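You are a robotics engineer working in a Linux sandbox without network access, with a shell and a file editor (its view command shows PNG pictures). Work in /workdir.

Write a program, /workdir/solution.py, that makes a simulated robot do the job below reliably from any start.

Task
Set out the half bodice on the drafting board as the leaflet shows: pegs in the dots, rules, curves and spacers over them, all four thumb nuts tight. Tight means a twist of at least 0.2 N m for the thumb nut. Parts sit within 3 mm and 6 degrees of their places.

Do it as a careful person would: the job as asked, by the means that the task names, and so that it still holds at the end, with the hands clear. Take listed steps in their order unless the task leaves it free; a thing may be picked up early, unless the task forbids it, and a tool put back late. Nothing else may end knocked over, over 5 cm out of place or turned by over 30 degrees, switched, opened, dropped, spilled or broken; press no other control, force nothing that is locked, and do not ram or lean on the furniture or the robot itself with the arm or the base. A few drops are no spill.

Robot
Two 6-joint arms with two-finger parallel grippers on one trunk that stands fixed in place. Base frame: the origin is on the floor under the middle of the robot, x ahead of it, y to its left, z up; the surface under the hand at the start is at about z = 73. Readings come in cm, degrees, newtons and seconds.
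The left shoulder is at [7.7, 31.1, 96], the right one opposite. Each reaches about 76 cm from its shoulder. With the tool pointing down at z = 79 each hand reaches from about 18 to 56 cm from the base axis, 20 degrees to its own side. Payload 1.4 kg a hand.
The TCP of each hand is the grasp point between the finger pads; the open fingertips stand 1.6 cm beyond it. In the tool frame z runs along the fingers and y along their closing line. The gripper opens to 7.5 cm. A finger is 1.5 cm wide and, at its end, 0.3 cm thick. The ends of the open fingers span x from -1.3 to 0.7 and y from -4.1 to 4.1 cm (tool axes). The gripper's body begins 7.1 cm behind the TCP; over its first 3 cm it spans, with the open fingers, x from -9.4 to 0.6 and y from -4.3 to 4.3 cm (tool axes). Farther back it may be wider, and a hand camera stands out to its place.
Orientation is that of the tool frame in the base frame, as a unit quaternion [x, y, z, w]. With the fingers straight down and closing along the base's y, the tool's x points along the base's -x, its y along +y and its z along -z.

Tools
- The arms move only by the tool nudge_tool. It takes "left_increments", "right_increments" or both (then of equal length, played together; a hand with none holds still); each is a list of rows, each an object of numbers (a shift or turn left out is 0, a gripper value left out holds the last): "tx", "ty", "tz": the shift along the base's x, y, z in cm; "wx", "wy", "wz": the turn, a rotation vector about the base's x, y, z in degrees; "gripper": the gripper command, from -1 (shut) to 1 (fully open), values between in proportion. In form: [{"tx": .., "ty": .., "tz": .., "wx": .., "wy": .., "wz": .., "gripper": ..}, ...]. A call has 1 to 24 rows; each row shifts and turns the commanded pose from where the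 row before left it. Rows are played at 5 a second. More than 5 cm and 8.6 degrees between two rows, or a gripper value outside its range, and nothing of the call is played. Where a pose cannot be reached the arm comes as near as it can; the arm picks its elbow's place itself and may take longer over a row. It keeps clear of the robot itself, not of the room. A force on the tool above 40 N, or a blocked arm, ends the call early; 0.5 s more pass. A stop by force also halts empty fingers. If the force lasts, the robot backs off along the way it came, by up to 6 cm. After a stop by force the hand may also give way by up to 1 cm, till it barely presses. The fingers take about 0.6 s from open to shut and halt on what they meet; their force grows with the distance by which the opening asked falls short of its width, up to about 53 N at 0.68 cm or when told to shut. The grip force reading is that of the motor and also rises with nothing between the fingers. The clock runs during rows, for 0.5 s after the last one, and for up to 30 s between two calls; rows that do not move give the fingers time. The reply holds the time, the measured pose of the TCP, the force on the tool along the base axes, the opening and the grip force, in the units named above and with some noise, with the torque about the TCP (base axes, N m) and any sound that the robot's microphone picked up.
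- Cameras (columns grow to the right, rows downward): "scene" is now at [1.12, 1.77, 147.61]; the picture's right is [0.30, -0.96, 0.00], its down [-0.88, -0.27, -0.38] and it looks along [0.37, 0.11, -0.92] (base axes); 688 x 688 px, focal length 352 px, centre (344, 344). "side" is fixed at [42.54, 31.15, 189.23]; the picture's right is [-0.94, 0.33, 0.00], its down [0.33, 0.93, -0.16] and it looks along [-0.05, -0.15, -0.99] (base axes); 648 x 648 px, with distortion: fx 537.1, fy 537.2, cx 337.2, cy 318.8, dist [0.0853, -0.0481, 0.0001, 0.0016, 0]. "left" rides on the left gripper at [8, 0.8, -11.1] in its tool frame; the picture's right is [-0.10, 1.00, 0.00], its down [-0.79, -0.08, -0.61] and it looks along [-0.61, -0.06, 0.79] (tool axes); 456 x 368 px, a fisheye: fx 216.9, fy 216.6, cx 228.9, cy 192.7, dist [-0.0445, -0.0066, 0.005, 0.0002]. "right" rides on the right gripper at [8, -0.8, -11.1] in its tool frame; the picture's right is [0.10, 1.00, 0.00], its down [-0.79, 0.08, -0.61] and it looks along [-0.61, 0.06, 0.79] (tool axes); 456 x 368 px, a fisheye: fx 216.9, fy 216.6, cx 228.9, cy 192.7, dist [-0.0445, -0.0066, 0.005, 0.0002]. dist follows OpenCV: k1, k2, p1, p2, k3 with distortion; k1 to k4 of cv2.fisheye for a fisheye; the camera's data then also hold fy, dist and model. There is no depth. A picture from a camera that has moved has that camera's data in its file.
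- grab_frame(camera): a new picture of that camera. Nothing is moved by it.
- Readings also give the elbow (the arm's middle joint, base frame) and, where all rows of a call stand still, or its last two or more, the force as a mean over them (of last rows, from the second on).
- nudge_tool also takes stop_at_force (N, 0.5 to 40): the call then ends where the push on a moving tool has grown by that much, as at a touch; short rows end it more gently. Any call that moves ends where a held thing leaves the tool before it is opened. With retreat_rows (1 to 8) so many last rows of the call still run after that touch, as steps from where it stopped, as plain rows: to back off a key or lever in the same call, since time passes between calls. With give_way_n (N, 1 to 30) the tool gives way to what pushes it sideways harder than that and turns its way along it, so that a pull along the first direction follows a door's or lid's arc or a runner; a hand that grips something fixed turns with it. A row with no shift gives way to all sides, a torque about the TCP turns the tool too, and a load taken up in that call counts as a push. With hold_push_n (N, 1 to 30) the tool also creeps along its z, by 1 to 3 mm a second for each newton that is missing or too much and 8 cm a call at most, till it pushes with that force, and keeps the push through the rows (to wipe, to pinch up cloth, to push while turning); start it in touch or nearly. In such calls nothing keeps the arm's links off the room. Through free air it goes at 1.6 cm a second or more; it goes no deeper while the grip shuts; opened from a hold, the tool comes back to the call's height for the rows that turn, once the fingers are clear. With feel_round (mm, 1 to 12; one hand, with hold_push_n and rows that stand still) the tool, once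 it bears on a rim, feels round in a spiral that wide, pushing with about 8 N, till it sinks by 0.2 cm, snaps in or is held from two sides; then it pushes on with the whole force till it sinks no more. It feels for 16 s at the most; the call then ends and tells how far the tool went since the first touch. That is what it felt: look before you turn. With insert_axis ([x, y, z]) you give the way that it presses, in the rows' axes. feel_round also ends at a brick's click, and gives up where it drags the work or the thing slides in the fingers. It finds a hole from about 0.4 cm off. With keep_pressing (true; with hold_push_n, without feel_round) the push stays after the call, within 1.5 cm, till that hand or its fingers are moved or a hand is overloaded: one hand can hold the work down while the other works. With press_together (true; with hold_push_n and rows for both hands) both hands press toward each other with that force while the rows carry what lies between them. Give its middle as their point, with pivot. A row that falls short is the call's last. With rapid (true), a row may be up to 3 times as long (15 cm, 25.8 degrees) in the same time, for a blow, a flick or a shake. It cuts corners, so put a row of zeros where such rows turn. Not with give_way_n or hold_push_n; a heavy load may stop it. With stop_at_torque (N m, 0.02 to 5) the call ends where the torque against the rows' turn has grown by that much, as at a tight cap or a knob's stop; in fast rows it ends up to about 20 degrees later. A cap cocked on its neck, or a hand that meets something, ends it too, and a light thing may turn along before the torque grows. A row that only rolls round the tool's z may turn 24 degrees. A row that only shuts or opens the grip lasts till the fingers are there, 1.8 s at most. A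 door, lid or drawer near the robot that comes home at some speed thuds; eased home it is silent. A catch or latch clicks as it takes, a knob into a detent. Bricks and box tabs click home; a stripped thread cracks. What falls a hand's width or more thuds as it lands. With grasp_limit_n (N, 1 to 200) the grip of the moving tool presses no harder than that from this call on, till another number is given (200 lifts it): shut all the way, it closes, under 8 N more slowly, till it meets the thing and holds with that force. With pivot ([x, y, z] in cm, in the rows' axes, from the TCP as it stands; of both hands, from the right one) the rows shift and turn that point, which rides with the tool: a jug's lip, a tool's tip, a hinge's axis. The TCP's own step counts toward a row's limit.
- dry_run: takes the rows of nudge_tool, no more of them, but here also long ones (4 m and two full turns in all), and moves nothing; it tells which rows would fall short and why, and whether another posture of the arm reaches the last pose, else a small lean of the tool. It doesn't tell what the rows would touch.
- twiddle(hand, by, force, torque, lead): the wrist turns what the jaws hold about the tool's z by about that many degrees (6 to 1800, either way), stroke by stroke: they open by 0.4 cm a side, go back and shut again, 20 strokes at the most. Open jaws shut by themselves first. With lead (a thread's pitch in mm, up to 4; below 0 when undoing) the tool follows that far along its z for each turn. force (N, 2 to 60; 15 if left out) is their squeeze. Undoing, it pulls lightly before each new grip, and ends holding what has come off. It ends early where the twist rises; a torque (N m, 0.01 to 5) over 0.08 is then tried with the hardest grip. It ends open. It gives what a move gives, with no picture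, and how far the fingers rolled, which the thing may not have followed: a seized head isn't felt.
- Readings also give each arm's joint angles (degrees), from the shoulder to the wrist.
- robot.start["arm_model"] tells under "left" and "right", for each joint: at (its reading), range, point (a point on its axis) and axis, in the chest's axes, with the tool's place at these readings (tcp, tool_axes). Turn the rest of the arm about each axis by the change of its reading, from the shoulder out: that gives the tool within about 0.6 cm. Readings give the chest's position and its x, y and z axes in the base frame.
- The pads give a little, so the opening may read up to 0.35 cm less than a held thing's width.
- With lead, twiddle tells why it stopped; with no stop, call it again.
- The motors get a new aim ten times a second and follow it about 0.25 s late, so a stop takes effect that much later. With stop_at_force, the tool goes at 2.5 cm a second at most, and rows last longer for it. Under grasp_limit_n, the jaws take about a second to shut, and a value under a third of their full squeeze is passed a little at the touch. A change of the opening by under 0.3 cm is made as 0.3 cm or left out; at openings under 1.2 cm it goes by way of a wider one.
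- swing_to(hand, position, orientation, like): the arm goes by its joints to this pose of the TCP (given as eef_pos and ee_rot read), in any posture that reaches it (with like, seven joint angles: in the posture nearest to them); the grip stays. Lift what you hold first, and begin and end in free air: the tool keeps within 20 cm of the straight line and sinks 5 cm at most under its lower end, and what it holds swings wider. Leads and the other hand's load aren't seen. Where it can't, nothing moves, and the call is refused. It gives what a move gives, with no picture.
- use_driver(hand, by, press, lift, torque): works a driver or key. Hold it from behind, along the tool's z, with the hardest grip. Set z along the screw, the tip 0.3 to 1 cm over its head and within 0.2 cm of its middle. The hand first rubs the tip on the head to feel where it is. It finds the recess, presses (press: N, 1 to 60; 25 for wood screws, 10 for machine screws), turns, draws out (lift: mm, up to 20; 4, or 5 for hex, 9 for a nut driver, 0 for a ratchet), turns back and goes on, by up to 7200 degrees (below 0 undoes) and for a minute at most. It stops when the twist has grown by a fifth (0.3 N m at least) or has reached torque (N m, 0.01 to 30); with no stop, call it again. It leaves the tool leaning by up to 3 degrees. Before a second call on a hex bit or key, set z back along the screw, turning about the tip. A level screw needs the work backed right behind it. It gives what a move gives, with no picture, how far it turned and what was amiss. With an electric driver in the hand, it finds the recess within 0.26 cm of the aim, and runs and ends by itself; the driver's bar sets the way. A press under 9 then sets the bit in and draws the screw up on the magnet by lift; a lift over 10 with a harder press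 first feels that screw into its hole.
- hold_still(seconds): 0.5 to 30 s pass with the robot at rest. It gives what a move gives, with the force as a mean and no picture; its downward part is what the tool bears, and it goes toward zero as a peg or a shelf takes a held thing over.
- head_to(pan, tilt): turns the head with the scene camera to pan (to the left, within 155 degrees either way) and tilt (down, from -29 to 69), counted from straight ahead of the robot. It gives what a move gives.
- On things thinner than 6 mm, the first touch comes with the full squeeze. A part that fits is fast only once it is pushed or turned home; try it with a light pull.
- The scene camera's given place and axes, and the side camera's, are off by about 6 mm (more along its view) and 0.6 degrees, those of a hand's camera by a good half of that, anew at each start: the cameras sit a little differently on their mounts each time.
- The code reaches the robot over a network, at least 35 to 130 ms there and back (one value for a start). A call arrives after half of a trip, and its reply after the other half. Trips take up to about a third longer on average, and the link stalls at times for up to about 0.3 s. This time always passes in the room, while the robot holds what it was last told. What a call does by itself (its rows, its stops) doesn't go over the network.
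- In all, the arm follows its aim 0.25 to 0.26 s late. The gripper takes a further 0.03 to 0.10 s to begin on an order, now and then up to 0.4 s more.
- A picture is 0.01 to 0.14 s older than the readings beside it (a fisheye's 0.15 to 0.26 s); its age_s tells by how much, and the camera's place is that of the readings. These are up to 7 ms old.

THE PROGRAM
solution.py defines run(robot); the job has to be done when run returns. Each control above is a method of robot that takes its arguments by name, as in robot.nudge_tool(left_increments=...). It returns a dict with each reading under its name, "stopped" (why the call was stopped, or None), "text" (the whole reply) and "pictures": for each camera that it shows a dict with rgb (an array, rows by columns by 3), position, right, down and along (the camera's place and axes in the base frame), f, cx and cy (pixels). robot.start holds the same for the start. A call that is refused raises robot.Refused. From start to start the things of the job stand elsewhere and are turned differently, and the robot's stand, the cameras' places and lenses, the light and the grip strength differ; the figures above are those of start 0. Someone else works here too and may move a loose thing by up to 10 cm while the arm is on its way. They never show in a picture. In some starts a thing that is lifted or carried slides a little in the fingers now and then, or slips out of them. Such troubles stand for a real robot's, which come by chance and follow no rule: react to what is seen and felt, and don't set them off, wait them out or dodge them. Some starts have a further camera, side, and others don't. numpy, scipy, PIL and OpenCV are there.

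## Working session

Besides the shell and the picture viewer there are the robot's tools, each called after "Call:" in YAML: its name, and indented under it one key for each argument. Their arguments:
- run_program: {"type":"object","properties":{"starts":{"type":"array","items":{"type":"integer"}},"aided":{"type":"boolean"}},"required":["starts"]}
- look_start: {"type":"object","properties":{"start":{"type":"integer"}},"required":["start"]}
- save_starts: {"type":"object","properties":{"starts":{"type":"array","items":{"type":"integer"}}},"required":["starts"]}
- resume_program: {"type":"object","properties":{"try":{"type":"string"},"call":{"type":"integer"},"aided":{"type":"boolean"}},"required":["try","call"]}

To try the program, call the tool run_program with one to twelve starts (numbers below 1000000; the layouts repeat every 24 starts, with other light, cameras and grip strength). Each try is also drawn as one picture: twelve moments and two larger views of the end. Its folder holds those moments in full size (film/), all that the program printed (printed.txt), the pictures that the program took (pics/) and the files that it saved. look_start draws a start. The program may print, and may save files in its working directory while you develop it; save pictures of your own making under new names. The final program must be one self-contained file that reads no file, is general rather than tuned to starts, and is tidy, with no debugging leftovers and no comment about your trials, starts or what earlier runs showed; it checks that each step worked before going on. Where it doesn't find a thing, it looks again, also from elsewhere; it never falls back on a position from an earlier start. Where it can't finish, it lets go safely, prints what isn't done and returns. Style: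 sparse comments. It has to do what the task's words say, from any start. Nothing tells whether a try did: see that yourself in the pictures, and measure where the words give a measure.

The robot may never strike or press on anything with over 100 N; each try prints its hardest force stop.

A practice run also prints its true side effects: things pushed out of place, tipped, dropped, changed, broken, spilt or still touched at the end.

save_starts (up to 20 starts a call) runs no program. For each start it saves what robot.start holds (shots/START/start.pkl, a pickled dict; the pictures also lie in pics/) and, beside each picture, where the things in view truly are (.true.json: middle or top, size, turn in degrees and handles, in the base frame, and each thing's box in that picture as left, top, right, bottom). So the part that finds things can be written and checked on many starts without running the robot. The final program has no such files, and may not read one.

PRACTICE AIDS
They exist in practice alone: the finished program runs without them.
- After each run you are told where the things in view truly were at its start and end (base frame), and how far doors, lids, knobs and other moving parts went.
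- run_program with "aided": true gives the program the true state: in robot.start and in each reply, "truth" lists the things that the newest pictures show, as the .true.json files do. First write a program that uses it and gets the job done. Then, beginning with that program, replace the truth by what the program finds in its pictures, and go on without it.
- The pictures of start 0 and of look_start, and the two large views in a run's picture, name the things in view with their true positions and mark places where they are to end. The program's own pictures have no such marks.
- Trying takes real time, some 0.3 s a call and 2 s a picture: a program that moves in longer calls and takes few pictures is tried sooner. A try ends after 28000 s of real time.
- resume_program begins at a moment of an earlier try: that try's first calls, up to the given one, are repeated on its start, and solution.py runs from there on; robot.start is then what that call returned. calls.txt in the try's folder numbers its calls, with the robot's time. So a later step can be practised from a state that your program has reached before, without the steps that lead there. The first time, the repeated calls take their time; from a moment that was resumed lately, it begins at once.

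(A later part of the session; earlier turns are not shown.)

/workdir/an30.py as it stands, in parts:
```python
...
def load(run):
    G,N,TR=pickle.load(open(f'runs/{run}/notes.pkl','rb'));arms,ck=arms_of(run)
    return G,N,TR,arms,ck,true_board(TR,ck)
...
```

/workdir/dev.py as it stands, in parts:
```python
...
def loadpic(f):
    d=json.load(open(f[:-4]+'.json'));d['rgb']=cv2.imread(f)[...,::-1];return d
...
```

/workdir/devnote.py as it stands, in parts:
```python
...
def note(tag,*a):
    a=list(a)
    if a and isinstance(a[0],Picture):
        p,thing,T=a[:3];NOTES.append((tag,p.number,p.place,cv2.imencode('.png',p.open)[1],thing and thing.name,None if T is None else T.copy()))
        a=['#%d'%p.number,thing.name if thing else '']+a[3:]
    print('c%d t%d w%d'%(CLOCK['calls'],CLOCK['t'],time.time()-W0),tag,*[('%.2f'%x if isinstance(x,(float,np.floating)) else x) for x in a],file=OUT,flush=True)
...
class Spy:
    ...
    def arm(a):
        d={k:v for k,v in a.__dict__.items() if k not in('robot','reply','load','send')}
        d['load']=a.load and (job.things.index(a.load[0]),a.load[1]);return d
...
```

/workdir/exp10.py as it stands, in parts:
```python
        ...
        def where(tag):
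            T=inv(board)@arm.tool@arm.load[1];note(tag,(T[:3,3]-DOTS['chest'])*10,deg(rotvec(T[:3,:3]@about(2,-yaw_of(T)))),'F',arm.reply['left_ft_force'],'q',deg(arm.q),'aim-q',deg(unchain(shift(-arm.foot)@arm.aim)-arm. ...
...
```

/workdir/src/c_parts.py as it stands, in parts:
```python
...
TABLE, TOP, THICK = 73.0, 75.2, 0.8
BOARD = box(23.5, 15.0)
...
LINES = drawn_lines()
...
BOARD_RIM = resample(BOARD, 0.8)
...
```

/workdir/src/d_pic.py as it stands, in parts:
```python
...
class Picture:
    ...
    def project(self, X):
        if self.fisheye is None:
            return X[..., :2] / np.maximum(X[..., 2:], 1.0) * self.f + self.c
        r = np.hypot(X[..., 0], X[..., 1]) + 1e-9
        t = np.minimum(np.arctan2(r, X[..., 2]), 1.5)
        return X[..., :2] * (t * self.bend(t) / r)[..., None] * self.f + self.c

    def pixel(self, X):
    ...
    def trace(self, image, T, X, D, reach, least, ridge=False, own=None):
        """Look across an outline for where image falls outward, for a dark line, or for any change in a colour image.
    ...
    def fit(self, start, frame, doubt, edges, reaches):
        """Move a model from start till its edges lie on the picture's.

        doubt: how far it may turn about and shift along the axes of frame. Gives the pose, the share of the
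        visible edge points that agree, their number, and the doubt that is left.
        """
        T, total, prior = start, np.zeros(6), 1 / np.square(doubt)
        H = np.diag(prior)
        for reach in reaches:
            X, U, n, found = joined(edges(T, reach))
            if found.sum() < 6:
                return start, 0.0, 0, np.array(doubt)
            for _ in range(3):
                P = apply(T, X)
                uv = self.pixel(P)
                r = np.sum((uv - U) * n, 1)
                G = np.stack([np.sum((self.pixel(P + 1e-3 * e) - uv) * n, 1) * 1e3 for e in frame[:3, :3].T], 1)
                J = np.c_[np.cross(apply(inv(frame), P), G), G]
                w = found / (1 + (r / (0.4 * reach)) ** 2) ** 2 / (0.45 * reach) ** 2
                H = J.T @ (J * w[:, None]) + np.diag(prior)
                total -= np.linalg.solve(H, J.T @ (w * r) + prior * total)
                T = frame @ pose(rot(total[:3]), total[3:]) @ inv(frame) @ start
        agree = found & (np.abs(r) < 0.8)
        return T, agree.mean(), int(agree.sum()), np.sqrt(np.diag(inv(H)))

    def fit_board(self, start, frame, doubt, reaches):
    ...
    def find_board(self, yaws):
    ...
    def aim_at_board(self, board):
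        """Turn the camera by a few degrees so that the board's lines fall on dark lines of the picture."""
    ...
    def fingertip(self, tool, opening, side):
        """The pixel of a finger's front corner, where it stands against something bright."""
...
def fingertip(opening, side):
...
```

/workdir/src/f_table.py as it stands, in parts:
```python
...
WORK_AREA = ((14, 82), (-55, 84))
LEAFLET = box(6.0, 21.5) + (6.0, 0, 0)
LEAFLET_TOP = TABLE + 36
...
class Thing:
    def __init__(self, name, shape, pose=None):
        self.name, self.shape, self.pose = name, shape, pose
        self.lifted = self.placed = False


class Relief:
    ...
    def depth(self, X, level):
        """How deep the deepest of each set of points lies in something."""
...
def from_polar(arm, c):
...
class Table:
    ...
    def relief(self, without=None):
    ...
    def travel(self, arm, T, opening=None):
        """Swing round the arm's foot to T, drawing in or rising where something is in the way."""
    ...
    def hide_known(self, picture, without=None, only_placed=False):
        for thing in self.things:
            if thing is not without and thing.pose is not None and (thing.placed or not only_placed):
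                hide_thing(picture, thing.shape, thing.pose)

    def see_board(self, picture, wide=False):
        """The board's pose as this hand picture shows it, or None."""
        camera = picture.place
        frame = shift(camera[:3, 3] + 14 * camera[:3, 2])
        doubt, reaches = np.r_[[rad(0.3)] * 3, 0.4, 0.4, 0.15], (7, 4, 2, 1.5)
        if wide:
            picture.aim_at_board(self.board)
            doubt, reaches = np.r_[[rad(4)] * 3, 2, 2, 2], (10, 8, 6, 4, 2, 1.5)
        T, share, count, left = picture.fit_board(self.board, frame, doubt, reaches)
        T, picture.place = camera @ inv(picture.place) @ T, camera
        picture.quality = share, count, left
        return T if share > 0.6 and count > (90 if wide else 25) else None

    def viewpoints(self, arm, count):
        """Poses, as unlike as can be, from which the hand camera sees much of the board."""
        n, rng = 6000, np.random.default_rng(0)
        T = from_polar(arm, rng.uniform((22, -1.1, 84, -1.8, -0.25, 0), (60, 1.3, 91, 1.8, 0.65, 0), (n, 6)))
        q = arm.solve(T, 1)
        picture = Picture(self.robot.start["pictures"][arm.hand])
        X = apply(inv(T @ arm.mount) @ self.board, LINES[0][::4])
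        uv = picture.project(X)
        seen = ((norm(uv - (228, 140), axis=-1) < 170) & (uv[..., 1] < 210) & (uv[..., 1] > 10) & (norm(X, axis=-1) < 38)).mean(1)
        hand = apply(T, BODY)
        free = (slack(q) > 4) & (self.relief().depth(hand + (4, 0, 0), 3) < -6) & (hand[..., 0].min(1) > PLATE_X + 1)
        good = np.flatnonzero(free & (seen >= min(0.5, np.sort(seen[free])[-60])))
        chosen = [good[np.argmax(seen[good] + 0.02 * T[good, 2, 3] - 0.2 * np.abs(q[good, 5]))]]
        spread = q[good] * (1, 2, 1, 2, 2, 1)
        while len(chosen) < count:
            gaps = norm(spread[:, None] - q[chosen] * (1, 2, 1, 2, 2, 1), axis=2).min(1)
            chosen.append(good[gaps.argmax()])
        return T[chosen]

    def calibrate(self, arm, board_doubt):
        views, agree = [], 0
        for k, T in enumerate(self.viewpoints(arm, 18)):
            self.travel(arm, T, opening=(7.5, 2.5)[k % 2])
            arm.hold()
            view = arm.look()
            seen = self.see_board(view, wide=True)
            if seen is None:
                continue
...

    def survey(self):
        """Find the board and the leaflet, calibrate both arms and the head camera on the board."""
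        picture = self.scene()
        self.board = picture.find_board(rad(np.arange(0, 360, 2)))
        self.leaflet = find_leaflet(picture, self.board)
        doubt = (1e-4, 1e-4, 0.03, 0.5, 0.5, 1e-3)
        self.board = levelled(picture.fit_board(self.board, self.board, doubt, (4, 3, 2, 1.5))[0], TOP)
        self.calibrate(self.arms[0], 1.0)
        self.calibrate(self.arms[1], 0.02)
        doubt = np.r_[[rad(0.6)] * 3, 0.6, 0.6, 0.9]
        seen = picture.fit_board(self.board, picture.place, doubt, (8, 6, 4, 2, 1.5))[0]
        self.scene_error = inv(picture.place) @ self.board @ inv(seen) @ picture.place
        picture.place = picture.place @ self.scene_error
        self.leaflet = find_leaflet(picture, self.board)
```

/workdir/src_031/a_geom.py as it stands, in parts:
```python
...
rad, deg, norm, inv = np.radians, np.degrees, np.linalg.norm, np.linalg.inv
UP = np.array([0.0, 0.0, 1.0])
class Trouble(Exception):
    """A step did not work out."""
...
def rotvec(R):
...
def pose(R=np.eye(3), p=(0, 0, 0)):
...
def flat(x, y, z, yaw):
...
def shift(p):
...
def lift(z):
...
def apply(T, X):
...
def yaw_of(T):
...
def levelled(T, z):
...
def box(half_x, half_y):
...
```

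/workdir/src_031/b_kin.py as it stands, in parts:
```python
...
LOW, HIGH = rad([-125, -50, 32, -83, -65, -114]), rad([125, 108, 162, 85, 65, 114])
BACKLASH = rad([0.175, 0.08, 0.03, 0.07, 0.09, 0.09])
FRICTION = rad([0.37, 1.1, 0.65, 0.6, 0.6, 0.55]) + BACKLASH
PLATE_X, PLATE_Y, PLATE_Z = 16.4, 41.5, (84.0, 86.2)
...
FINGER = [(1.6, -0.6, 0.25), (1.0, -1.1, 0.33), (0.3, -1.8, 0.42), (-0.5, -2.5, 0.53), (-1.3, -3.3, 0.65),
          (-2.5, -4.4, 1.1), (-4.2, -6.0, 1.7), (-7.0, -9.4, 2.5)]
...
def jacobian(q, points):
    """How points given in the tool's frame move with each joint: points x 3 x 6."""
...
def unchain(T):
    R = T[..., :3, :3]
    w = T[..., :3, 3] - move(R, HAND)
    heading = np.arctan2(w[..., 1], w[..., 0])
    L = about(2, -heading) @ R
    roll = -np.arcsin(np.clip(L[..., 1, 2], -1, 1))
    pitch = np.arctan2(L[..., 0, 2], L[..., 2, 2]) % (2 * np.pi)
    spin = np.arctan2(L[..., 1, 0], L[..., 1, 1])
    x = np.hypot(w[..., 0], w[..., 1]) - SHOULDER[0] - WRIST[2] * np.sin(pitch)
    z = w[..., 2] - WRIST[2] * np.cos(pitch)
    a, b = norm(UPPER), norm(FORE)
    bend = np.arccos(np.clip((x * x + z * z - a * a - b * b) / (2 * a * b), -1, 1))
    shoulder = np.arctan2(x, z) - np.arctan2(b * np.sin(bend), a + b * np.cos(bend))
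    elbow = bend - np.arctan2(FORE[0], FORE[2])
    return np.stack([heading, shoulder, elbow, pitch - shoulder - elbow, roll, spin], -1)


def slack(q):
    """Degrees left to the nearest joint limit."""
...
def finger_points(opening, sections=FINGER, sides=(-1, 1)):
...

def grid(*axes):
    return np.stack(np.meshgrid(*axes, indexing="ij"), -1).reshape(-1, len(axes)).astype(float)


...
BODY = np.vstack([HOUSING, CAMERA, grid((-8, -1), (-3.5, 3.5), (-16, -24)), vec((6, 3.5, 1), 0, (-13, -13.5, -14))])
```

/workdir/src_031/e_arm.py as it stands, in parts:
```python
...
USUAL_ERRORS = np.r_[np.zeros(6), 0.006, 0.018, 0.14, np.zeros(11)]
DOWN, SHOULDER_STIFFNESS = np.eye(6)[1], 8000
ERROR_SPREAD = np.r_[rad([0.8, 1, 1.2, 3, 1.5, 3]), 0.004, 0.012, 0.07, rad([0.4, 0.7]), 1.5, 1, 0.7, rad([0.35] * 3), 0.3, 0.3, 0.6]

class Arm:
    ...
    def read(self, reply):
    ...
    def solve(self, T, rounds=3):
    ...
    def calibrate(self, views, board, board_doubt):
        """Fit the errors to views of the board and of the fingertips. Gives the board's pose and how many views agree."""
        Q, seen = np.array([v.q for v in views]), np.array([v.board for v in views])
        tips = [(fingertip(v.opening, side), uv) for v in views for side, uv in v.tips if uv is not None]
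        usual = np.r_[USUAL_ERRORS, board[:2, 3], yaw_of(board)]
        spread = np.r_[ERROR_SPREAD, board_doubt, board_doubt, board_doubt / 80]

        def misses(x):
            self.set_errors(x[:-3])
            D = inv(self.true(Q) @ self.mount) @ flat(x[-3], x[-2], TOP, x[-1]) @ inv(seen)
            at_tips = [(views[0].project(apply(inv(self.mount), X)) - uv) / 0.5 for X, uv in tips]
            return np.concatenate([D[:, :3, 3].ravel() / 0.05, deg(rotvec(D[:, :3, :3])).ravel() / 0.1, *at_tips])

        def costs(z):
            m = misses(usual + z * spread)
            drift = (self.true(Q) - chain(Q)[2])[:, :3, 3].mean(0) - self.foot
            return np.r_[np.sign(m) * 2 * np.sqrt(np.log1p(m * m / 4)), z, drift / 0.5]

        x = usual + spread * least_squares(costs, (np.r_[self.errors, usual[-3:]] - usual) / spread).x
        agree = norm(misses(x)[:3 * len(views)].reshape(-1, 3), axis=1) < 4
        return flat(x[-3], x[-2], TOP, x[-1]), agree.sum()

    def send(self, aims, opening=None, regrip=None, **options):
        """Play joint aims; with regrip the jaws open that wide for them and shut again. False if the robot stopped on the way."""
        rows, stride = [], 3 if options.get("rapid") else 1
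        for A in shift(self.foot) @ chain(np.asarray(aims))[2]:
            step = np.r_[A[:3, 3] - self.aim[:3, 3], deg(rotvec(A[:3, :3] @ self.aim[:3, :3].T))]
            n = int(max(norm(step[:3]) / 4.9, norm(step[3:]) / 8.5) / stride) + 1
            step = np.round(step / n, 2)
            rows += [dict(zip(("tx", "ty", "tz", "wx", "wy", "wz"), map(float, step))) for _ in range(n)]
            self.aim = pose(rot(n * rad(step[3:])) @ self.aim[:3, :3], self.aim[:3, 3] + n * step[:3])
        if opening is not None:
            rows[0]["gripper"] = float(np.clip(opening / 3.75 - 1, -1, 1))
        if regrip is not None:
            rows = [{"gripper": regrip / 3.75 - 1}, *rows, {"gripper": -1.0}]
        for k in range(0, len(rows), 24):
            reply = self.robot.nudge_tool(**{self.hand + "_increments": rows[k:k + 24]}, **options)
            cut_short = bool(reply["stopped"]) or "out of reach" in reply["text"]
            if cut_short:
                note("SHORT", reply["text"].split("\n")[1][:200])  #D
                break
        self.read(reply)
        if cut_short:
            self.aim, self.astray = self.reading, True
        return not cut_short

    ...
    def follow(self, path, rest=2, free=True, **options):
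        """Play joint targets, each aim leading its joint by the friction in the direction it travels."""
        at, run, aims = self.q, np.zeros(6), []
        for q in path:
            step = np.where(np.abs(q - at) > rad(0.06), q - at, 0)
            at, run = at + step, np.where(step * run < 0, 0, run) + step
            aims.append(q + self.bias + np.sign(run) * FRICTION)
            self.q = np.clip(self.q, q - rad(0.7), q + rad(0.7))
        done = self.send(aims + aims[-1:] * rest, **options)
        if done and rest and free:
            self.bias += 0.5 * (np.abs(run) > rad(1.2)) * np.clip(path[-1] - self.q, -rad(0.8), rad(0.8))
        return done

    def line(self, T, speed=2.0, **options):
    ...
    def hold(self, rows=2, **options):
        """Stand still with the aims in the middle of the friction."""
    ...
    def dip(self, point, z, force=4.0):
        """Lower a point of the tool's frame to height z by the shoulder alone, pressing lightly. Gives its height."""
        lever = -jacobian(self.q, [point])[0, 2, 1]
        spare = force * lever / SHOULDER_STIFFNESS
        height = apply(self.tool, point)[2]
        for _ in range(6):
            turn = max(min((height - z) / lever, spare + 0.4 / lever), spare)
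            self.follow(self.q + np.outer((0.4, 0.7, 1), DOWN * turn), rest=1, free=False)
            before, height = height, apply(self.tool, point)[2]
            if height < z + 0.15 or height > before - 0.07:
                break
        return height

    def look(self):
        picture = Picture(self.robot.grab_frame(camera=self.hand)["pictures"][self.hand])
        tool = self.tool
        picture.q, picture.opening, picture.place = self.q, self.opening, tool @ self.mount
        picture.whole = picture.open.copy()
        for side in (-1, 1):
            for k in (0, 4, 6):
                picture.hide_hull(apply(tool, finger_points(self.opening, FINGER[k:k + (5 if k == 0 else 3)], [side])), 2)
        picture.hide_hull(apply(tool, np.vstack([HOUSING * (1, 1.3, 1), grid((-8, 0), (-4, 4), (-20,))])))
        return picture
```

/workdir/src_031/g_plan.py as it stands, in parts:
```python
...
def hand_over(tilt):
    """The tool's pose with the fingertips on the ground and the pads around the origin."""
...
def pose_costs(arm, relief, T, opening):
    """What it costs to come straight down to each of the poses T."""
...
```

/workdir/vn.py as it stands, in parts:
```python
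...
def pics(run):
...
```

```bash
cd /workdir; cat > ed.py <<'E'
def sub(f,a,b):
    f='src/'+[x for x in __import__('os').listdir('src') if x.startswith(f)][0]
    s=open(f).read();assert s.count(a)==1,(f,a,s.count(a));open(f,'w').write(s.replace(a,b))
E
python3 - <<'E'
from ed import sub
sub('b','''    bend = np.arccos(np.clip((x * x + z * z - a * a - b * b) / (2 * a * b), -1, 1))''',
'''    bend = np.arccos(np.clip((x * x + z * z - a * a - b * b) / (2 * a * b), -1, np.cos(LEAST_BEND)))''')
sub('b','''BACKLASH =''','''LEAST_BEND = rad(17)
STIFFNESS = np.array([8000, 8000, 8000, 1000, 1000, 1000])  # N cm/rad
BACKLASH =''')
sub('b','''def grid(*axes):''','''def lowest_corner(T, opening):
    """The height of the lowest corner of the fingertips, for a tool pose."""
    return apply(T, finger_points(opening, FINGER[:1]))[..., 2].min(-1)


def grid(*axes):''')
sub('e','''DOWN, SHOULDER_STIFFNESS = np.eye(6)[1], 8000
''','''DOWN = np.eye(6)[1]
''')
sub('e','''spare = force * lever / SHOULDER_STIFFNESS''','''spare = force * lever / STIFFNESS[1]''')
sub('e','''        """Fit the errors to views of the board and of the fingertips. Gives the board's pose and how many views agree."""''',
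'''        """Fit the errors to views of the board and of the fingertips, some of them in touch with the board.

        Gives the board's pose and how many views agree.
        """''')
sub('e','''            return np.concatenate([D[:, :3, 3].ravel() / 0.05, deg(rotvec(D[:, :3, :3])).ravel() / 0.1, *at_tips])''',
'''            touches = [lowest_corner(inv(self.mount @ v.board), v.opening) / 0.04 for v in views if v.touching]
            return np.concatenate([D[:, :3, 3].ravel() / 0.05, deg(rotvec(D[:, :3, :3])).ravel() / 0.1, *at_tips, touches])''')
sub('e','''                note("SHORT", reply["text"].split("\\n")[1][:200])  #D''','''                note("SHORT", k, len(rows), [l for l in reply["text"].split("\\n") if not l.startswith(("left_", "right_", "chest", "head", "time"))], deg(self.q).round())  #D''')
sub('e','''            self.bias += 0.5 * (np.abs(run) > rad(1.2)) * np.clip(path[-1] - self.q, -rad(0.8), rad(0.8))''',
'''            self.bias += 0.5 * (np.abs(run) > rad(1.2)) * np.clip(path[-1] - self.q, -rad(0.8), rad(0.8))
            self.bias = self.bias.clip(-rad(2), rad(2))''')
sub('e','''    def look(self):''','''    def rock(self, point, sideways, down=3.0):
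        """Press a point of the tool's frame down, and push it to and fro with the wrist in four directions."""
        J = jacobian(self.q, [point])[0]
        ways = apply(flat(0, 0, 0, yaw_of(self.tool)), [(1, 0, 0), (0, 1, 0), (0.7, 0.7, 0), (-0.7, 0.7, 0)])
        forces = sideways * np.array([0.6, 1, 0.3, -0.3, -1, -0.6])[:, None] * ways[:, None] - down * UP
        leads = forces.reshape(-1, 3) @ J / STIFFNESS
        self.send(self.q + self.bias + leads + np.sign(leads) * FRICTION * (0, 1, 0, 1, 1, 1))

    def look(self):''')
sub('e','''        picture.q, picture.opening, picture.place = self.q, self.opening, tool @ self.mount
''','''        picture.q, picture.opening, picture.place = self.q, self.opening, tool @ self.mount
''')
sub('f','''LEAFLET = box(6.0, 21.5) + (6.0, 0, 0)''','''LEAFLET = box(6.0, 22.0) + (5.2, 0, 0)''')
sub('f','''        self.lifted = self.placed = False
''','''        self.lifted, self.place = False, None
''')
s=open('src/f_table.py').read()
a=s.index('    def see_board');b=s.index('    def survey')
s=s[:a]+'''    def see_board(self, picture, wide=False):
        """The board's pose as this hand picture shows it, and how many edge points agree; None if it is not made out."""
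        camera = picture.place
        frame = shift(camera[:3, 3] + 14 * camera[:3, 2])
        doubt, reaches = np.r_[[rad(0.3)] * 3, 0.4, 0.4, 0.15], (7, 4, 2, 1.5)
        if wide:
            picture.aim_at_board(self.board)
            doubt, reaches = np.r_[[rad(4)] * 3, 2, 2, 2], (10, 8, 6, 4, 2, 1.5)
        T, share, count = picture.fit_board(self.board, frame, doubt, reaches)
        T, picture.place = camera @ inv(picture.place) @ T, camera
        picture.quality = share, count  #D
        enough = count > 90 and share > 0.6 if wide else count > 11 and share > 0.5
        return T if enough else None, count

    def board_in_view(self, arm, T):
        """How much of the board's drawing the hand camera sees from each of the tool poses T."""
        X = apply(inv(T @ arm.mount) @ self.board, LINES[0][::4])
        uv = Picture(self.robot.start["pictures"][arm.hand]).project(X)
        return ((norm(uv - (228, 140), axis=-1) < 170) & (np.abs(uv[..., 1] - 110) < 100) & (norm(X, axis=-1) < 38)).mean(1)

    def viewpoints(self, arm, count):
        """Poses, as unlike as can be, from which the hand camera sees much of the board."""
        n, rng = 6000, np.random.default_rng(0)
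        T = from_polar(arm, rng.uniform((22, -1.1, 84, -1.8, -0.25, 0), (60, 1.3, 91, 1.8, 0.65, 0), (n, 6)))
        q, seen, hand = arm.solve(T, 1), self.board_in_view(arm, T), apply(T, BODY)
        free = (slack(q) > 4) & (self.relief().depth(hand + (4, 0, 0), 3) < -6) & (hand[..., 0].min(1) > PLATE_X + 1)
        good = np.flatnonzero(free & (seen >= min(0.5, np.sort(seen[free])[-60])))
        chosen = [good[np.argmax(seen[good] + 0.02 * T[good, 2, 3] - 0.2 * np.abs(q[good, 5]))]]
        spread = q[good] * (1, 2, 1, 2, 2, 1)
        while len(chosen) < count:
            gaps = norm(spread[:, None] - q[chosen] * (1, 2, 1, 2, 2, 1), axis=2).min(1)
            chosen.append(good[gaps.argmax()])
        return T[chosen]

    def touching_poses(self, arm):
        """Two poses with the fingertips on the bare board and much of its drawing in view."""
        x, y, yaw = grid(np.arange(-16, 20, 3), np.arange(-9, 13, 3), rad(np.arange(0, 360, 20))).T
        T = self.board @ flat(x, y, 0, yaw) @ hand_over(rad(10))
        costs = pose_costs(arm, self.relief(), T, 4.0) - 8 * self.board_in_view(arm, T)
        first = T[costs.argmin()]
        return first, T[(costs + 10 * (norm((T - first)[:, :3, 3], axis=1) < 5)).argmin()]

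    def view_board(self, arm, touching=False):
        view = arm.look()
        seen, _ = self.see_board(view, wide=True)
        if seen is None:
            return []
        view.board, view.touching = inv(view.place) @ seen, touching
        view.tips = [(side, view.fingertip(arm.tool, view.opening, side)) for side in (-1, 1) if not touching]
        return [view]

    def calibrate(self, arm, board_doubt):
        views, agree = [], 0
        for k, T in enumerate(self.viewpoints(arm, 18)):
            self.travel(arm, T, opening=(7.5, 2.5)[k % 2])
            arm.hold()
            views += self.view_board(arm)
            if views:
                board, agree = arm.calibrate(views, self.board, board_doubt)
            if agree >= 10:
                break
        if agree < 6:
            raise Trouble(f"the {arm.hand} hand's camera does not make out the board")
        given, self.board = self.board, board
        for T in self.touching_poses(arm):
            self.travel(arm, lift(6) @ T, opening=2.5)
            arm.line(lift(0.4) @ T)
            touching = arm.touch(TOP)
            views += self.view_board(arm, touching)
            note("touch", touching, lowest_corner(arm.tool, arm.opening) - TOP, lowest_corner(inv(arm.mount @ views[-1].board), arm.opening), views[-1].quality)  #D
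            arm.line(lift(6) @ T, rest=0)
        self.board = arm.calibrate(views, given, board_doubt)[0]
        note("calibrated", [lowest_corner(inv(arm.mount @ v.board), v.opening).round(3) for v in views if v.touching], deg(arm.errors[:6]), arm.errors[17:])  #D

    def move_board(self, board):
        self.board = levelled(board, TOP)
        for thing in self.things:
            if thing.place is not None:
                thing.pose = self.board @ thing.place.pose

    def follow_board(self, picture):
        """Check in a head picture whether the board has been pushed. True if so."""
        everything = picture.open.copy()
        self.hide_known(picture, only_placed=True)
        doubt = (1e-4, 1e-4, 0.03, 0.5, 0.5, 1e-3)
        fits = [picture.fit_board(self.board, self.board, doubt, (4, 3, 2, 1.5))]
        picture.open = everything
        if fits[0][1] < 0.6:
            guess = picture.find_board(yaw_of(self.board) + rad(np.arange(-40, 41, 2)))
            fits += [picture.fit_board(start, start, doubt, (4, 3, 2, 1.5)) for start in (guess, self.board)]
            fits = fits[1:2] if fits[1][2] > 1.3 * fits[2][2] + 10 else fits[:0]
        note("follow", [f[1:] for f in fits], [norm(apply(f[0], BOARD) - apply(self.board, BOARD), axis=1).max() for f in fits])  #D
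        moved = bool(fits) and norm(apply(fits[0][0], BOARD) - apply(self.board, BOARD), axis=1).max() > 0.7
        if moved:
            self.move_board(fits[0][0])
        return moved

'''+s[b:]
s=s.replace("(thing.placed or not only_placed)","(thing.place is not None or not only_placed)")
open('src/f_table.py','w').write(s)
sub('e','''    def rock(self''','''    def touch(self, z):
        """Set the fingertips down lightly on a surface at about height z. False if they meet nothing there."""
        corners = finger_points(self.opening, FINGER[:1])
        corner = corners[apply(self.tool, corners)[:, 2].argmin()]
        return abs(self.dip(corner, z - 0.7, force=2.5) - z) < 0.5

    def rock(self''')
sub('d','''        doubt: how far it may turn about and shift along the axes of frame. Gives the pose, the share of the
        visible edge points that agree, their number, and the doubt that is left.
''','''        doubt: how far it may turn about and shift along the axes of frame. Gives the pose, the share of the
        visible edge points that agree, and their number.
''')
sub('d','''        H = np.diag(prior)
        for reach''','''        for reach''')
sub('d','''return start, 0.0, 0, np.array(doubt)''','''return start, 0.0, 0''')
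sub('d''','''return T, agree.mean(), int(agree.sum()), np.sqrt(np.diag(inv(H)))''','''return T, agree.mean(), int(agree.sum())''')
E
cat > an38.py <<'E'
# are the board's edges over a visible wall unbiased?
from vn import *
for st in (3,7,11,12):
    run=f'031_start{st}';G,N,TR=pickle.load(open(f'runs/{run}/notes.pkl','rb'));P=pics(run);R=[];Q=[]
    for tag,m,place,op,name,T in [n for n in N if n[0]=='board' and n[5] is not None][::6]:
        p=Picture(loadpic(P[m]));p.place=place;p.open=cv2.imdecode(op,0);white=p.rgb.min(2)
        eye=apply(inv(T),place[:3,3]);X,D=BOARD_RIM;sheer=np.sum((eye-X)*np.cross(D,UP),1)<0
        for L,k in((R,~sheer),(Q,sheer)):
            x,U,n,f=p.trace(white,T,X[k],D[k],3,(4,.1))
            if len(x): L+=np.where(f,np.sum((U-p.pixel(apply(T,x)))*n,1),np.nan).tolist()
    print(st,[(len(L),np.isnan(L).mean().round(2),np.nanpercentile(L,[10,50,90]).round(2)) for L in(R,Q)])
E
python3 an38.py
```

```text
3 [(31, np.float64(0.0), array([0.59, 0.7 , 0.82])), (2085, np.float64(0.01), array([-0.14,  0.05,  0.19]))]
7 [(110, np.float64(0.41), array([-2.68, -1.67, -0.97])), (1491, np.float64(0.01), array([-0.14,  0.01,  0.16]))]
11 [(47, np.float64(0.0), array([0.01, 0.24, 0.52])), (1400, np.float64(0.01), array([-0.09,  0.03,  0.2 ]))]
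12 [(0, np.float64(nan), np.float64(nan)), (826, np.float64(0.01), array([-0.14,  0.01,  0.16]))]/workdir/an38.py:11: RuntimeWarning: Mean of empty slice.
  print(st,[(len(L),np.isnan(L).mean().round(2),np.nanpercentile(L,[10,50,90]).round(2)) for L in(R,Q)])
numpy/_core/_methods.py:144: RuntimeWarning: invalid value encountered in scalar divide
  ret = ret.dtype.type(ret / rcount)
numpy/lib/_nanfunctions_impl.py:1616: RuntimeWarning: Mean of empty slice
  return np.nanmean(a, axis, out=out, keepdims=keepdims)
```

```bash
cd /workdir && wc -l src/*.py && cat mk.sh && cat src/a_geom.py src/b_kin.py
```

```text
  127 src/a_geom.py
   78 src/b_kin.py
  133 src/c_parts.py
  241 src/d_pic.py
  214 src/e_arm.py
  309 src/f_table.py
  151 src/g_plan.py
  141 src/h_stock.py
  238 src/i_hands.py
   76 src/j_job.py
 1708 total
#!/bin/sh
cat src/*.py "$@" > solution.py
import cv2
import numpy as np
from scipy.optimize import least_squares
from scipy.spatial.transform import Rotation

rad, deg, norm, inv = np.radians, np.degrees, np.linalg.norm, np.linalg.inv
UP = np.array([0.0, 0.0, 1.0])


class Trouble(Exception):
    """A step did not work out."""


# ---------------------------------------------------------------- geometry (cm, radians)

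def rot(v):
    return Rotation.from_rotvec(v).as_matrix()


def rotvec(R):
    return Rotation.from_matrix(R).as_rotvec()


def about(axis, angle):
    """Rotation matrices about x, y or z (0, 1, 2) for an array of angles."""
    angle = np.asarray(angle, float)
    R = np.zeros(angle.shape + (3, 3))
    i, j = (axis + 1) % 3, (axis + 2) % 3
    R[..., axis, axis] = 1
    R[..., i, i] = R[..., j, j] = np.cos(angle)
    R[..., j, i] = np.sin(angle)
    R[..., i, j] = -np.sin(angle)
    return R


def pose(R=np.eye(3), p=(0, 0, 0)):
    T = np.zeros(np.broadcast_shapes(np.shape(R)[:-2], np.shape(p)[:-1]) + (4, 4))
    T[..., :3, :3], T[..., :3, 3], T[..., 3, 3] = R, p, 1
    return T


def vec(*parts):
    return np.stack(np.broadcast_arrays(*parts), -1).astype(float)


def flat(x, y, z, yaw):
    return pose(about(2, yaw), vec(x, y, z))


def shift(p):
    return pose(p=np.asarray(p, float))


def lift(z):
    return shift(vec(0, 0, z))


def apply(T, X):
    origin = T[:3, 3] if T.ndim == 2 else T[..., None, :3, 3]
    return np.asarray(X, float) @ np.swapaxes(T[..., :3, :3], -1, -2) + origin


def move(R, v):
    return np.einsum("...ij,...j->...i", R, np.asarray(v, float))


def yaw_of(T):
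    return np.arctan2(T[..., 1, 0], T[..., 0, 0])


def lean_of(T):
    return np.arccos(np.clip(T[2, 2], -1, 1))


def levelled(T, z):
    return flat(T[0, 3], T[1, 3], z, yaw_of(T))


def wrap(a):
    return (a + np.pi) % (2 * np.pi) - np.pi


def unit(v):
    return v / (norm(v, axis=-1, keepdims=True) + 1e-12)


def between(A, B, t):
    w = rotvec(B[:3, :3] @ A[:3, :3].T)
    return pose(rot(np.outer(t, w)) @ A[:3, :3], A[:3, 3] + np.outer(t, B[:3, 3] - A[:3, 3]))


def eased(n):
    t = np.arange(1, n + 1) / n
    return t * t * (3 - 2 * t)


def pointing(yaw, tilt=0.0):
    """Tool orientation with level jaws, the fingers leaning away from the camera by tilt."""
    return about(2, yaw) @ about(1, np.pi - np.asarray(tilt))


def resample(points, step):
    """Evenly spaced points along a polyline, and its direction at each."""
    points = np.asarray(points, float)
    s = np.r_[0, np.cumsum(norm(np.diff(points, axis=0), axis=1))]
    n = max(1, round(s[-1] / step))
    at = (np.arange(n) + 0.5) * s[-1] / n

    def point(t):
        return np.stack([np.interp(t, s, c) for c in points.T], -1)

    return point(at), unit(point(at + 0.05) - point(at - 0.05))


def ring(centre, radius, n):
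    a = (np.arange(n) + 0.5) * 2 * np.pi / n
    return centre + radius * vec(np.cos(a), np.sin(a), 0), vec(-np.sin(a), np.cos(a), 0)


def joined(pairs):
    return [np.concatenate(column) for column in zip(*pairs)]


def box(half_x, half_y):
    return vec(half_x * np.array([-1, 1, 1, -1, -1]), half_y * np.array([-1, -1, 1, 1, -1]), 0)


# ---------------------------------------------------------------- the robot's build
# Joints: heading, shoulder, elbow, wrist pitch, wrist roll, spin.

SHOULDER, UPPER, FORE, WRIST, HAND = np.array(
    [[2.0, 0, 0], [0, 0, 26.4], [-6.0, 0, 24.5], [0, 0, 7.4], [4.46, 0, 16.6]])
LOW, HIGH = rad([-125, -50, 32, -83, -65, -114]), rad([125, 108, 162, 85, 65, 114])
LEAST_BEND = rad(17)
STIFFNESS = np.array([8000, 8000, 8000, 1000, 1000, 1000])  # N cm/rad
BACKLASH = rad([0.175, 0.08, 0.03, 0.07, 0.09, 0.09])
FRICTION = rad([0.37, 1.1, 0.65, 0.6, 0.6, 0.55]) + BACKLASH
PLATE_X, PLATE_Y, PLATE_Z = 16.4, 41.5, (84.0, 86.2)
TIP_FRONT, TIP_BACK, TIP_Z = 0.65, -0.6, 1.6
# A finger's sections: z, the x of its back edge, its thickness.
FINGER = [(1.6, -0.6, 0.25), (1.0, -1.1, 0.33), (0.3, -1.8, 0.42), (-0.5, -2.5, 0.53), (-1.3, -3.3, 0.65),
          (-2.5, -4.4, 1.1), (-4.2, -6.0, 1.7), (-7.0, -9.4, 2.5)]


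def chain(q):
    """Joint axes, joint places and tool pose, from the foot of the arm."""
    R1 = about(2, q[..., 0])
    R2, R3, R4 = (R1 @ about(1, q[..., 1:k].sum(-1)) for k in (2, 3, 4))
    R5 = R4 @ about(0, q[..., 4])
    R6 = R5 @ about(2, q[..., 5])
    p2 = move(R1, SHOULDER)
    p3 = p2 + move(R2, UPPER)
    p4 = p3 + move(R3, FORE)
    p5 = p4 + move(R4, WRIST)
    axes = np.stack([R1[..., 2], R1[..., 1], R1[..., 1], R1[..., 1], R4[..., 0], R5[..., 2]], -2)
    return axes, np.stack([0 * p2, p2, p3, p4, p5, p5], -2), pose(R6, p5 + move(R6, HAND))


def jacobian(q, points):
    """How points given in the tool's frame move with each joint: points x 3 x 6."""
    axes, places, T = chain(q)
    return np.swapaxes(np.cross(axes, apply(T, points)[:, None] - places), 1, 2)


def unchain(T):
    R = T[..., :3, :3]
    w = T[..., :3, 3] - move(R, HAND)
    heading = np.arctan2(w[..., 1], w[..., 0])
    L = about(2, -heading) @ R
    roll = -np.arcsin(np.clip(L[..., 1, 2], -1, 1))
    pitch = np.arctan2(L[..., 0, 2], L[..., 2, 2]) % (2 * np.pi)
    spin = np.arctan2(L[..., 1, 0], L[..., 1, 1])
    x = np.hypot(w[..., 0], w[..., 1]) - SHOULDER[0] - WRIST[2] * np.sin(pitch)
    z = w[..., 2] - WRIST[2] * np.cos(pitch)
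    a, b = norm(UPPER), norm(FORE)
    bend = np.arccos(np.clip((x * x + z * z - a * a - b * b) / (2 * a * b), -1, np.cos(LEAST_BEND)))
    shoulder = np.arctan2(x, z) - np.arctan2(b * np.sin(bend), a + b * np.cos(bend))
    elbow = bend - np.arctan2(FORE[0], FORE[2])
    return np.stack([heading, shoulder, elbow, pitch - shoulder - elbow, roll, spin], -1)


def slack(q):
    """Degrees left to the nearest joint limit."""
    return deg(np.minimum(q - LOW, HIGH - q).min(-1))


def finger_points(opening, sections=FINGER, sides=(-1, 1)):
    return np.array([(x, side * (opening / 2 + y), z) for z, back, thick in sections for side in sides
                     for y in (0, thick) for x in np.linspace(TIP_FRONT, back, 3 if z > -1 else 5)])


def lowest_corner(T, opening):
    """The height of the lowest corner of the fingertips, for a tool pose."""
    return apply(T, finger_points(opening, FINGER[:1]))[..., 2].min(-1)


def grid(*axes):
    return np.stack(np.meshgrid(*axes, indexing="ij"), -1).reshape(-1, len(axes)).astype(float)


HOUSING = grid(np.linspace(-9.4, 0.6, 5), np.linspace(-4.3, 4.3, 4), (-7.1, -10))
CAMERA = grid((-1.5, 1.5), (-1.5, 1.5), (0, 3)) @ about(1, rad(142.3)).T + (8, 0, -11.1)
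BODY = np.vstack([HOUSING, CAMERA, grid((-8, -1), (-3.5, 3.5), (-16, -24)), vec((6, 3.5, 1), 0, (-13, -13.5, -14))])
```

```bash
cd /workdir && cat src/c_parts.py
```

```text
# ---------------------------------------------------------------- the kit
# The pattern is drafted in inches: u from the nape to the waist, v from the centre line outward.

TABLE, TOP, THICK = 73.0, 75.2, 0.8
BOARD = box(23.5, 15.0)
RACK = box(10.0, 1.6)
RACK_TOP = 75.0
PEG_LENGTH, PEG_IN_RACK, PEG_DEPTH = 4.6, 73.5, 1.5
GOLD, WOOD = 72, 42
# How far each hue may stray downward and upward.
HUE_GAPS = {4: (45, 20), 31: (18, 14), WOOD: (25, 20), 52: (14, 16), GOLD: (24, 30), 76: (17, 35), 170: (50, 32),
            214: (32, 26), 251: (26, 32), 300: (32, 42)}


def spot(u, v):
    return vec((np.asarray(u) - 8) * 2.54, (4.75 - np.asarray(v)) * 2.54, 0)


DOTS = dict(neck=spot(3, 0), chest=spot(9, 0), shoulder=spot(1, 7.5), mid=spot(5, 7.5), arm=spot(9, 7.5))
STUDS = dict(nape=spot(0, 3.5), under=spot(9, 9.5), side=spot(16, 8.5), waist=spot(16, 0))
STUD_HEIGHT = dict(nape=3.6, under=3.6, side=2.8, waist=2.8)
PINS = {**DOTS, **STUDS}
QUARTER = np.linspace(0, np.pi / 2, 40)
NECKLINE = spot(3 * np.cos(QUARTER), 3.5 * np.sin(QUARTER))
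ARMHOLE = spot(5 + 4 * np.sin(QUARTER), 9.5 - 2 * np.cos(QUARTER))


def drawn_lines():
    strokes = [((0, 0), (16, 0)), ((0, 0), (0, 7.5)), ((0, 7.5), (5, 7.5)), ((7, 7.5), (9, 7.5)), ((9, 0), (9, 9)),
               ((9, 9.5), (16, 8.5)), ((16, 0), (16, 8.5)), ((0.25, 4.5), (1, 7.5))]
    X, D = joined([resample([spot(*a), spot(*b)], 0.5) for a, b in strokes])
    clear = norm(X[:, None] - list(PINS.values()), axis=2).min(1) > 1.1
    return X[clear], D[clear]


LINES = drawn_lines()
DOT_RIMS = joined([ring(dot, 0.75, 14) for dot in DOTS.values()])
BOARD_RIM = resample(BOARD, 0.8)


class Slab:
    """A flat part: a band of even width along a spine, with holes. Its origin is the middle of its underside."""

    def __init__(self, hue, spine, holes, width, corner, height=THICK, collar=0.0):
        self.hue, self.width, self.height, self.collar = hue, width, height, collar
        self.round = len(spine) == 1
        self.spine, ways = (np.array(spine), vec([1], 0, 0)) if self.round else resample(spine, 0.5)
        self.home = self.spine.mean(0)
        self.spine, self.holes = self.spine - self.home, np.array(holes) - self.home
        self.headings = np.arctan2(ways[:, 1], ways[:, 0])
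        r, c = width / 2, width / 2 - corner
        arc = corner * vec(np.sin(QUARTER), -np.cos(QUARTER), 0) + (c, -c, 0)
        cap = np.vstack([arc, arc[::-1] * (1, -1, 1)])
        side = r * np.cross(ways, UP)
        loop = np.vstack([self.spine + side, apply(flat(*self.holes[-1], self.headings[-1]), cap),
                          (self.spine - side)[::-1], apply(flat(*self.holes[0], self.headings[0] + np.pi), cap)])
        self.outline, self.ways = resample(np.vstack([loop, loop[:1]]), 0.2 if self.round else 0.35)
        straight = not self.round and np.ptp(self.headings) < 0.01
        self.reversible = straight and len(holes) > 1 and norm(self.holes + self.holes[::-1]) < 0.1
        self.lopsided = straight and not self.reversible
        self.core = np.vstack([self.spine, self.holes]) + UP * height / 2

    def silhouette(self, eye):
        """The outline as seen from eye: where a wall shows, its lower edge."""
        wall = np.sum((eye - self.outline) * np.cross(self.ways, UP), 1) > 0
        return self.outline + np.outer(np.where(wall, self.collar, self.height), UP), self.ways

    def wall_top(self, eye):
        wall = np.sum(unit((eye - self.outline) * (1, 1, 0)) * np.cross(self.ways, UP), 1) > 0.4
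        return self.outline[wall] + UP * self.height, self.ways[wall]

    def hole_rims(self):
        X, D = joined([ring(hole + UP * self.height, 0.46, 12) for hole in self.holes])
        return X, -D


class Peg:
    hue, width, height, round, lopsided = GOLD, 0.8, PEG_LENGTH, True, False
    core = vec(0, 0, np.linspace(0.2, 4.4, 9))
    outline = ring(0, 0.4, 8)[0]
    holes = np.zeros((1, 3))

    @staticmethod
    def silhouette(eye):
        near = unit(eye * (1, 1, 0))
        right = np.cross(UP, near)
        z = np.outer(np.linspace(0.7, 3.9, 14), UP)
        a = np.linspace(-0.9, 0.9, 5)[:, None]
        out, way = np.cos(a) * near + np.sin(a) * right, np.cos(a) * right - np.sin(a) * near
        return joined([(z + 0.4 * right, 0 * z + UP), (z - 0.4 * right, 0 * z - UP),
                       (PEG_LENGTH * UP - 0.25 * out, -way), (0.25 * out, way)])


def rule(hue, *pins):
    return Slab(hue, [PINS[pins[0]], PINS[pins[-1]]], [PINS[p] for p in pins], 2.6, 0.5), pins


def curve(hue, line, *pins):
    return Slab(hue, line, [PINS[p] for p in pins], 2.4, 1.2), pins


PARTS = dict(green=rule(170, "under", "side"), red=rule(31, "shoulder", "mid", "arm"),
             blue=rule(251, "neck", "chest", "waist"), orange=rule(52, "waist", "side"),
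             yellow=rule(76, "chest", "arm", "under"), purple=curve(300, NECKLINE, "neck", "nape"),
             pink=curve(4, ARMHOLE, "mid", "under"), teal=rule(214, "nape", "shoulder"))
PEG = Peg()
SPACER = Slab(None, [0 * UP], [0 * UP], 2.2, 1.1)
NUT = Slab(GOLD, [0 * UP], [0 * UP], 2.76, 1.38, 1.4, 0.5)


class Place:
    """Where something is to end, and the mouths where it meets its pins or its hole, in the board's frame."""

    def __init__(self, name, shape, pins, level):
        self.name, self.shape = name, shape
        self.pose = shift((PINS[pins[0]] if shape.round else shape.home) + level * UP)
        tops = [0 if shape is PEG else STUD_HEIGHT.get(pin, PEG_LENGTH - PEG_DEPTH) for pin in pins]
        self.mouths = np.array([PINS[pin] for pin in pins]) + np.outer(tops, UP)


def layer(level, *names):
    return [Place(f"the {name} part", *PARTS[name], level * THICK) for name in names]


def on_pins(what, shape, **levels):
    return [Place(f"the {what} at the {pin} point", shape, [pin], level * THICK) for pin, level in levels.items()]


STEPS = (on_pins("peg", PEG, **dict.fromkeys(DOTS, -PEG_DEPTH / THICK)) + layer(0, "green", "red", "blue")
         + on_pins("spacer", SPACER, nape=0, shoulder=1, mid=1) + layer(1, "orange", "yellow", "purple")
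         + layer(2, "pink", "teal") + on_pins("thumb nut", NUT, waist=2, side=2, nape=3, under=3))
```

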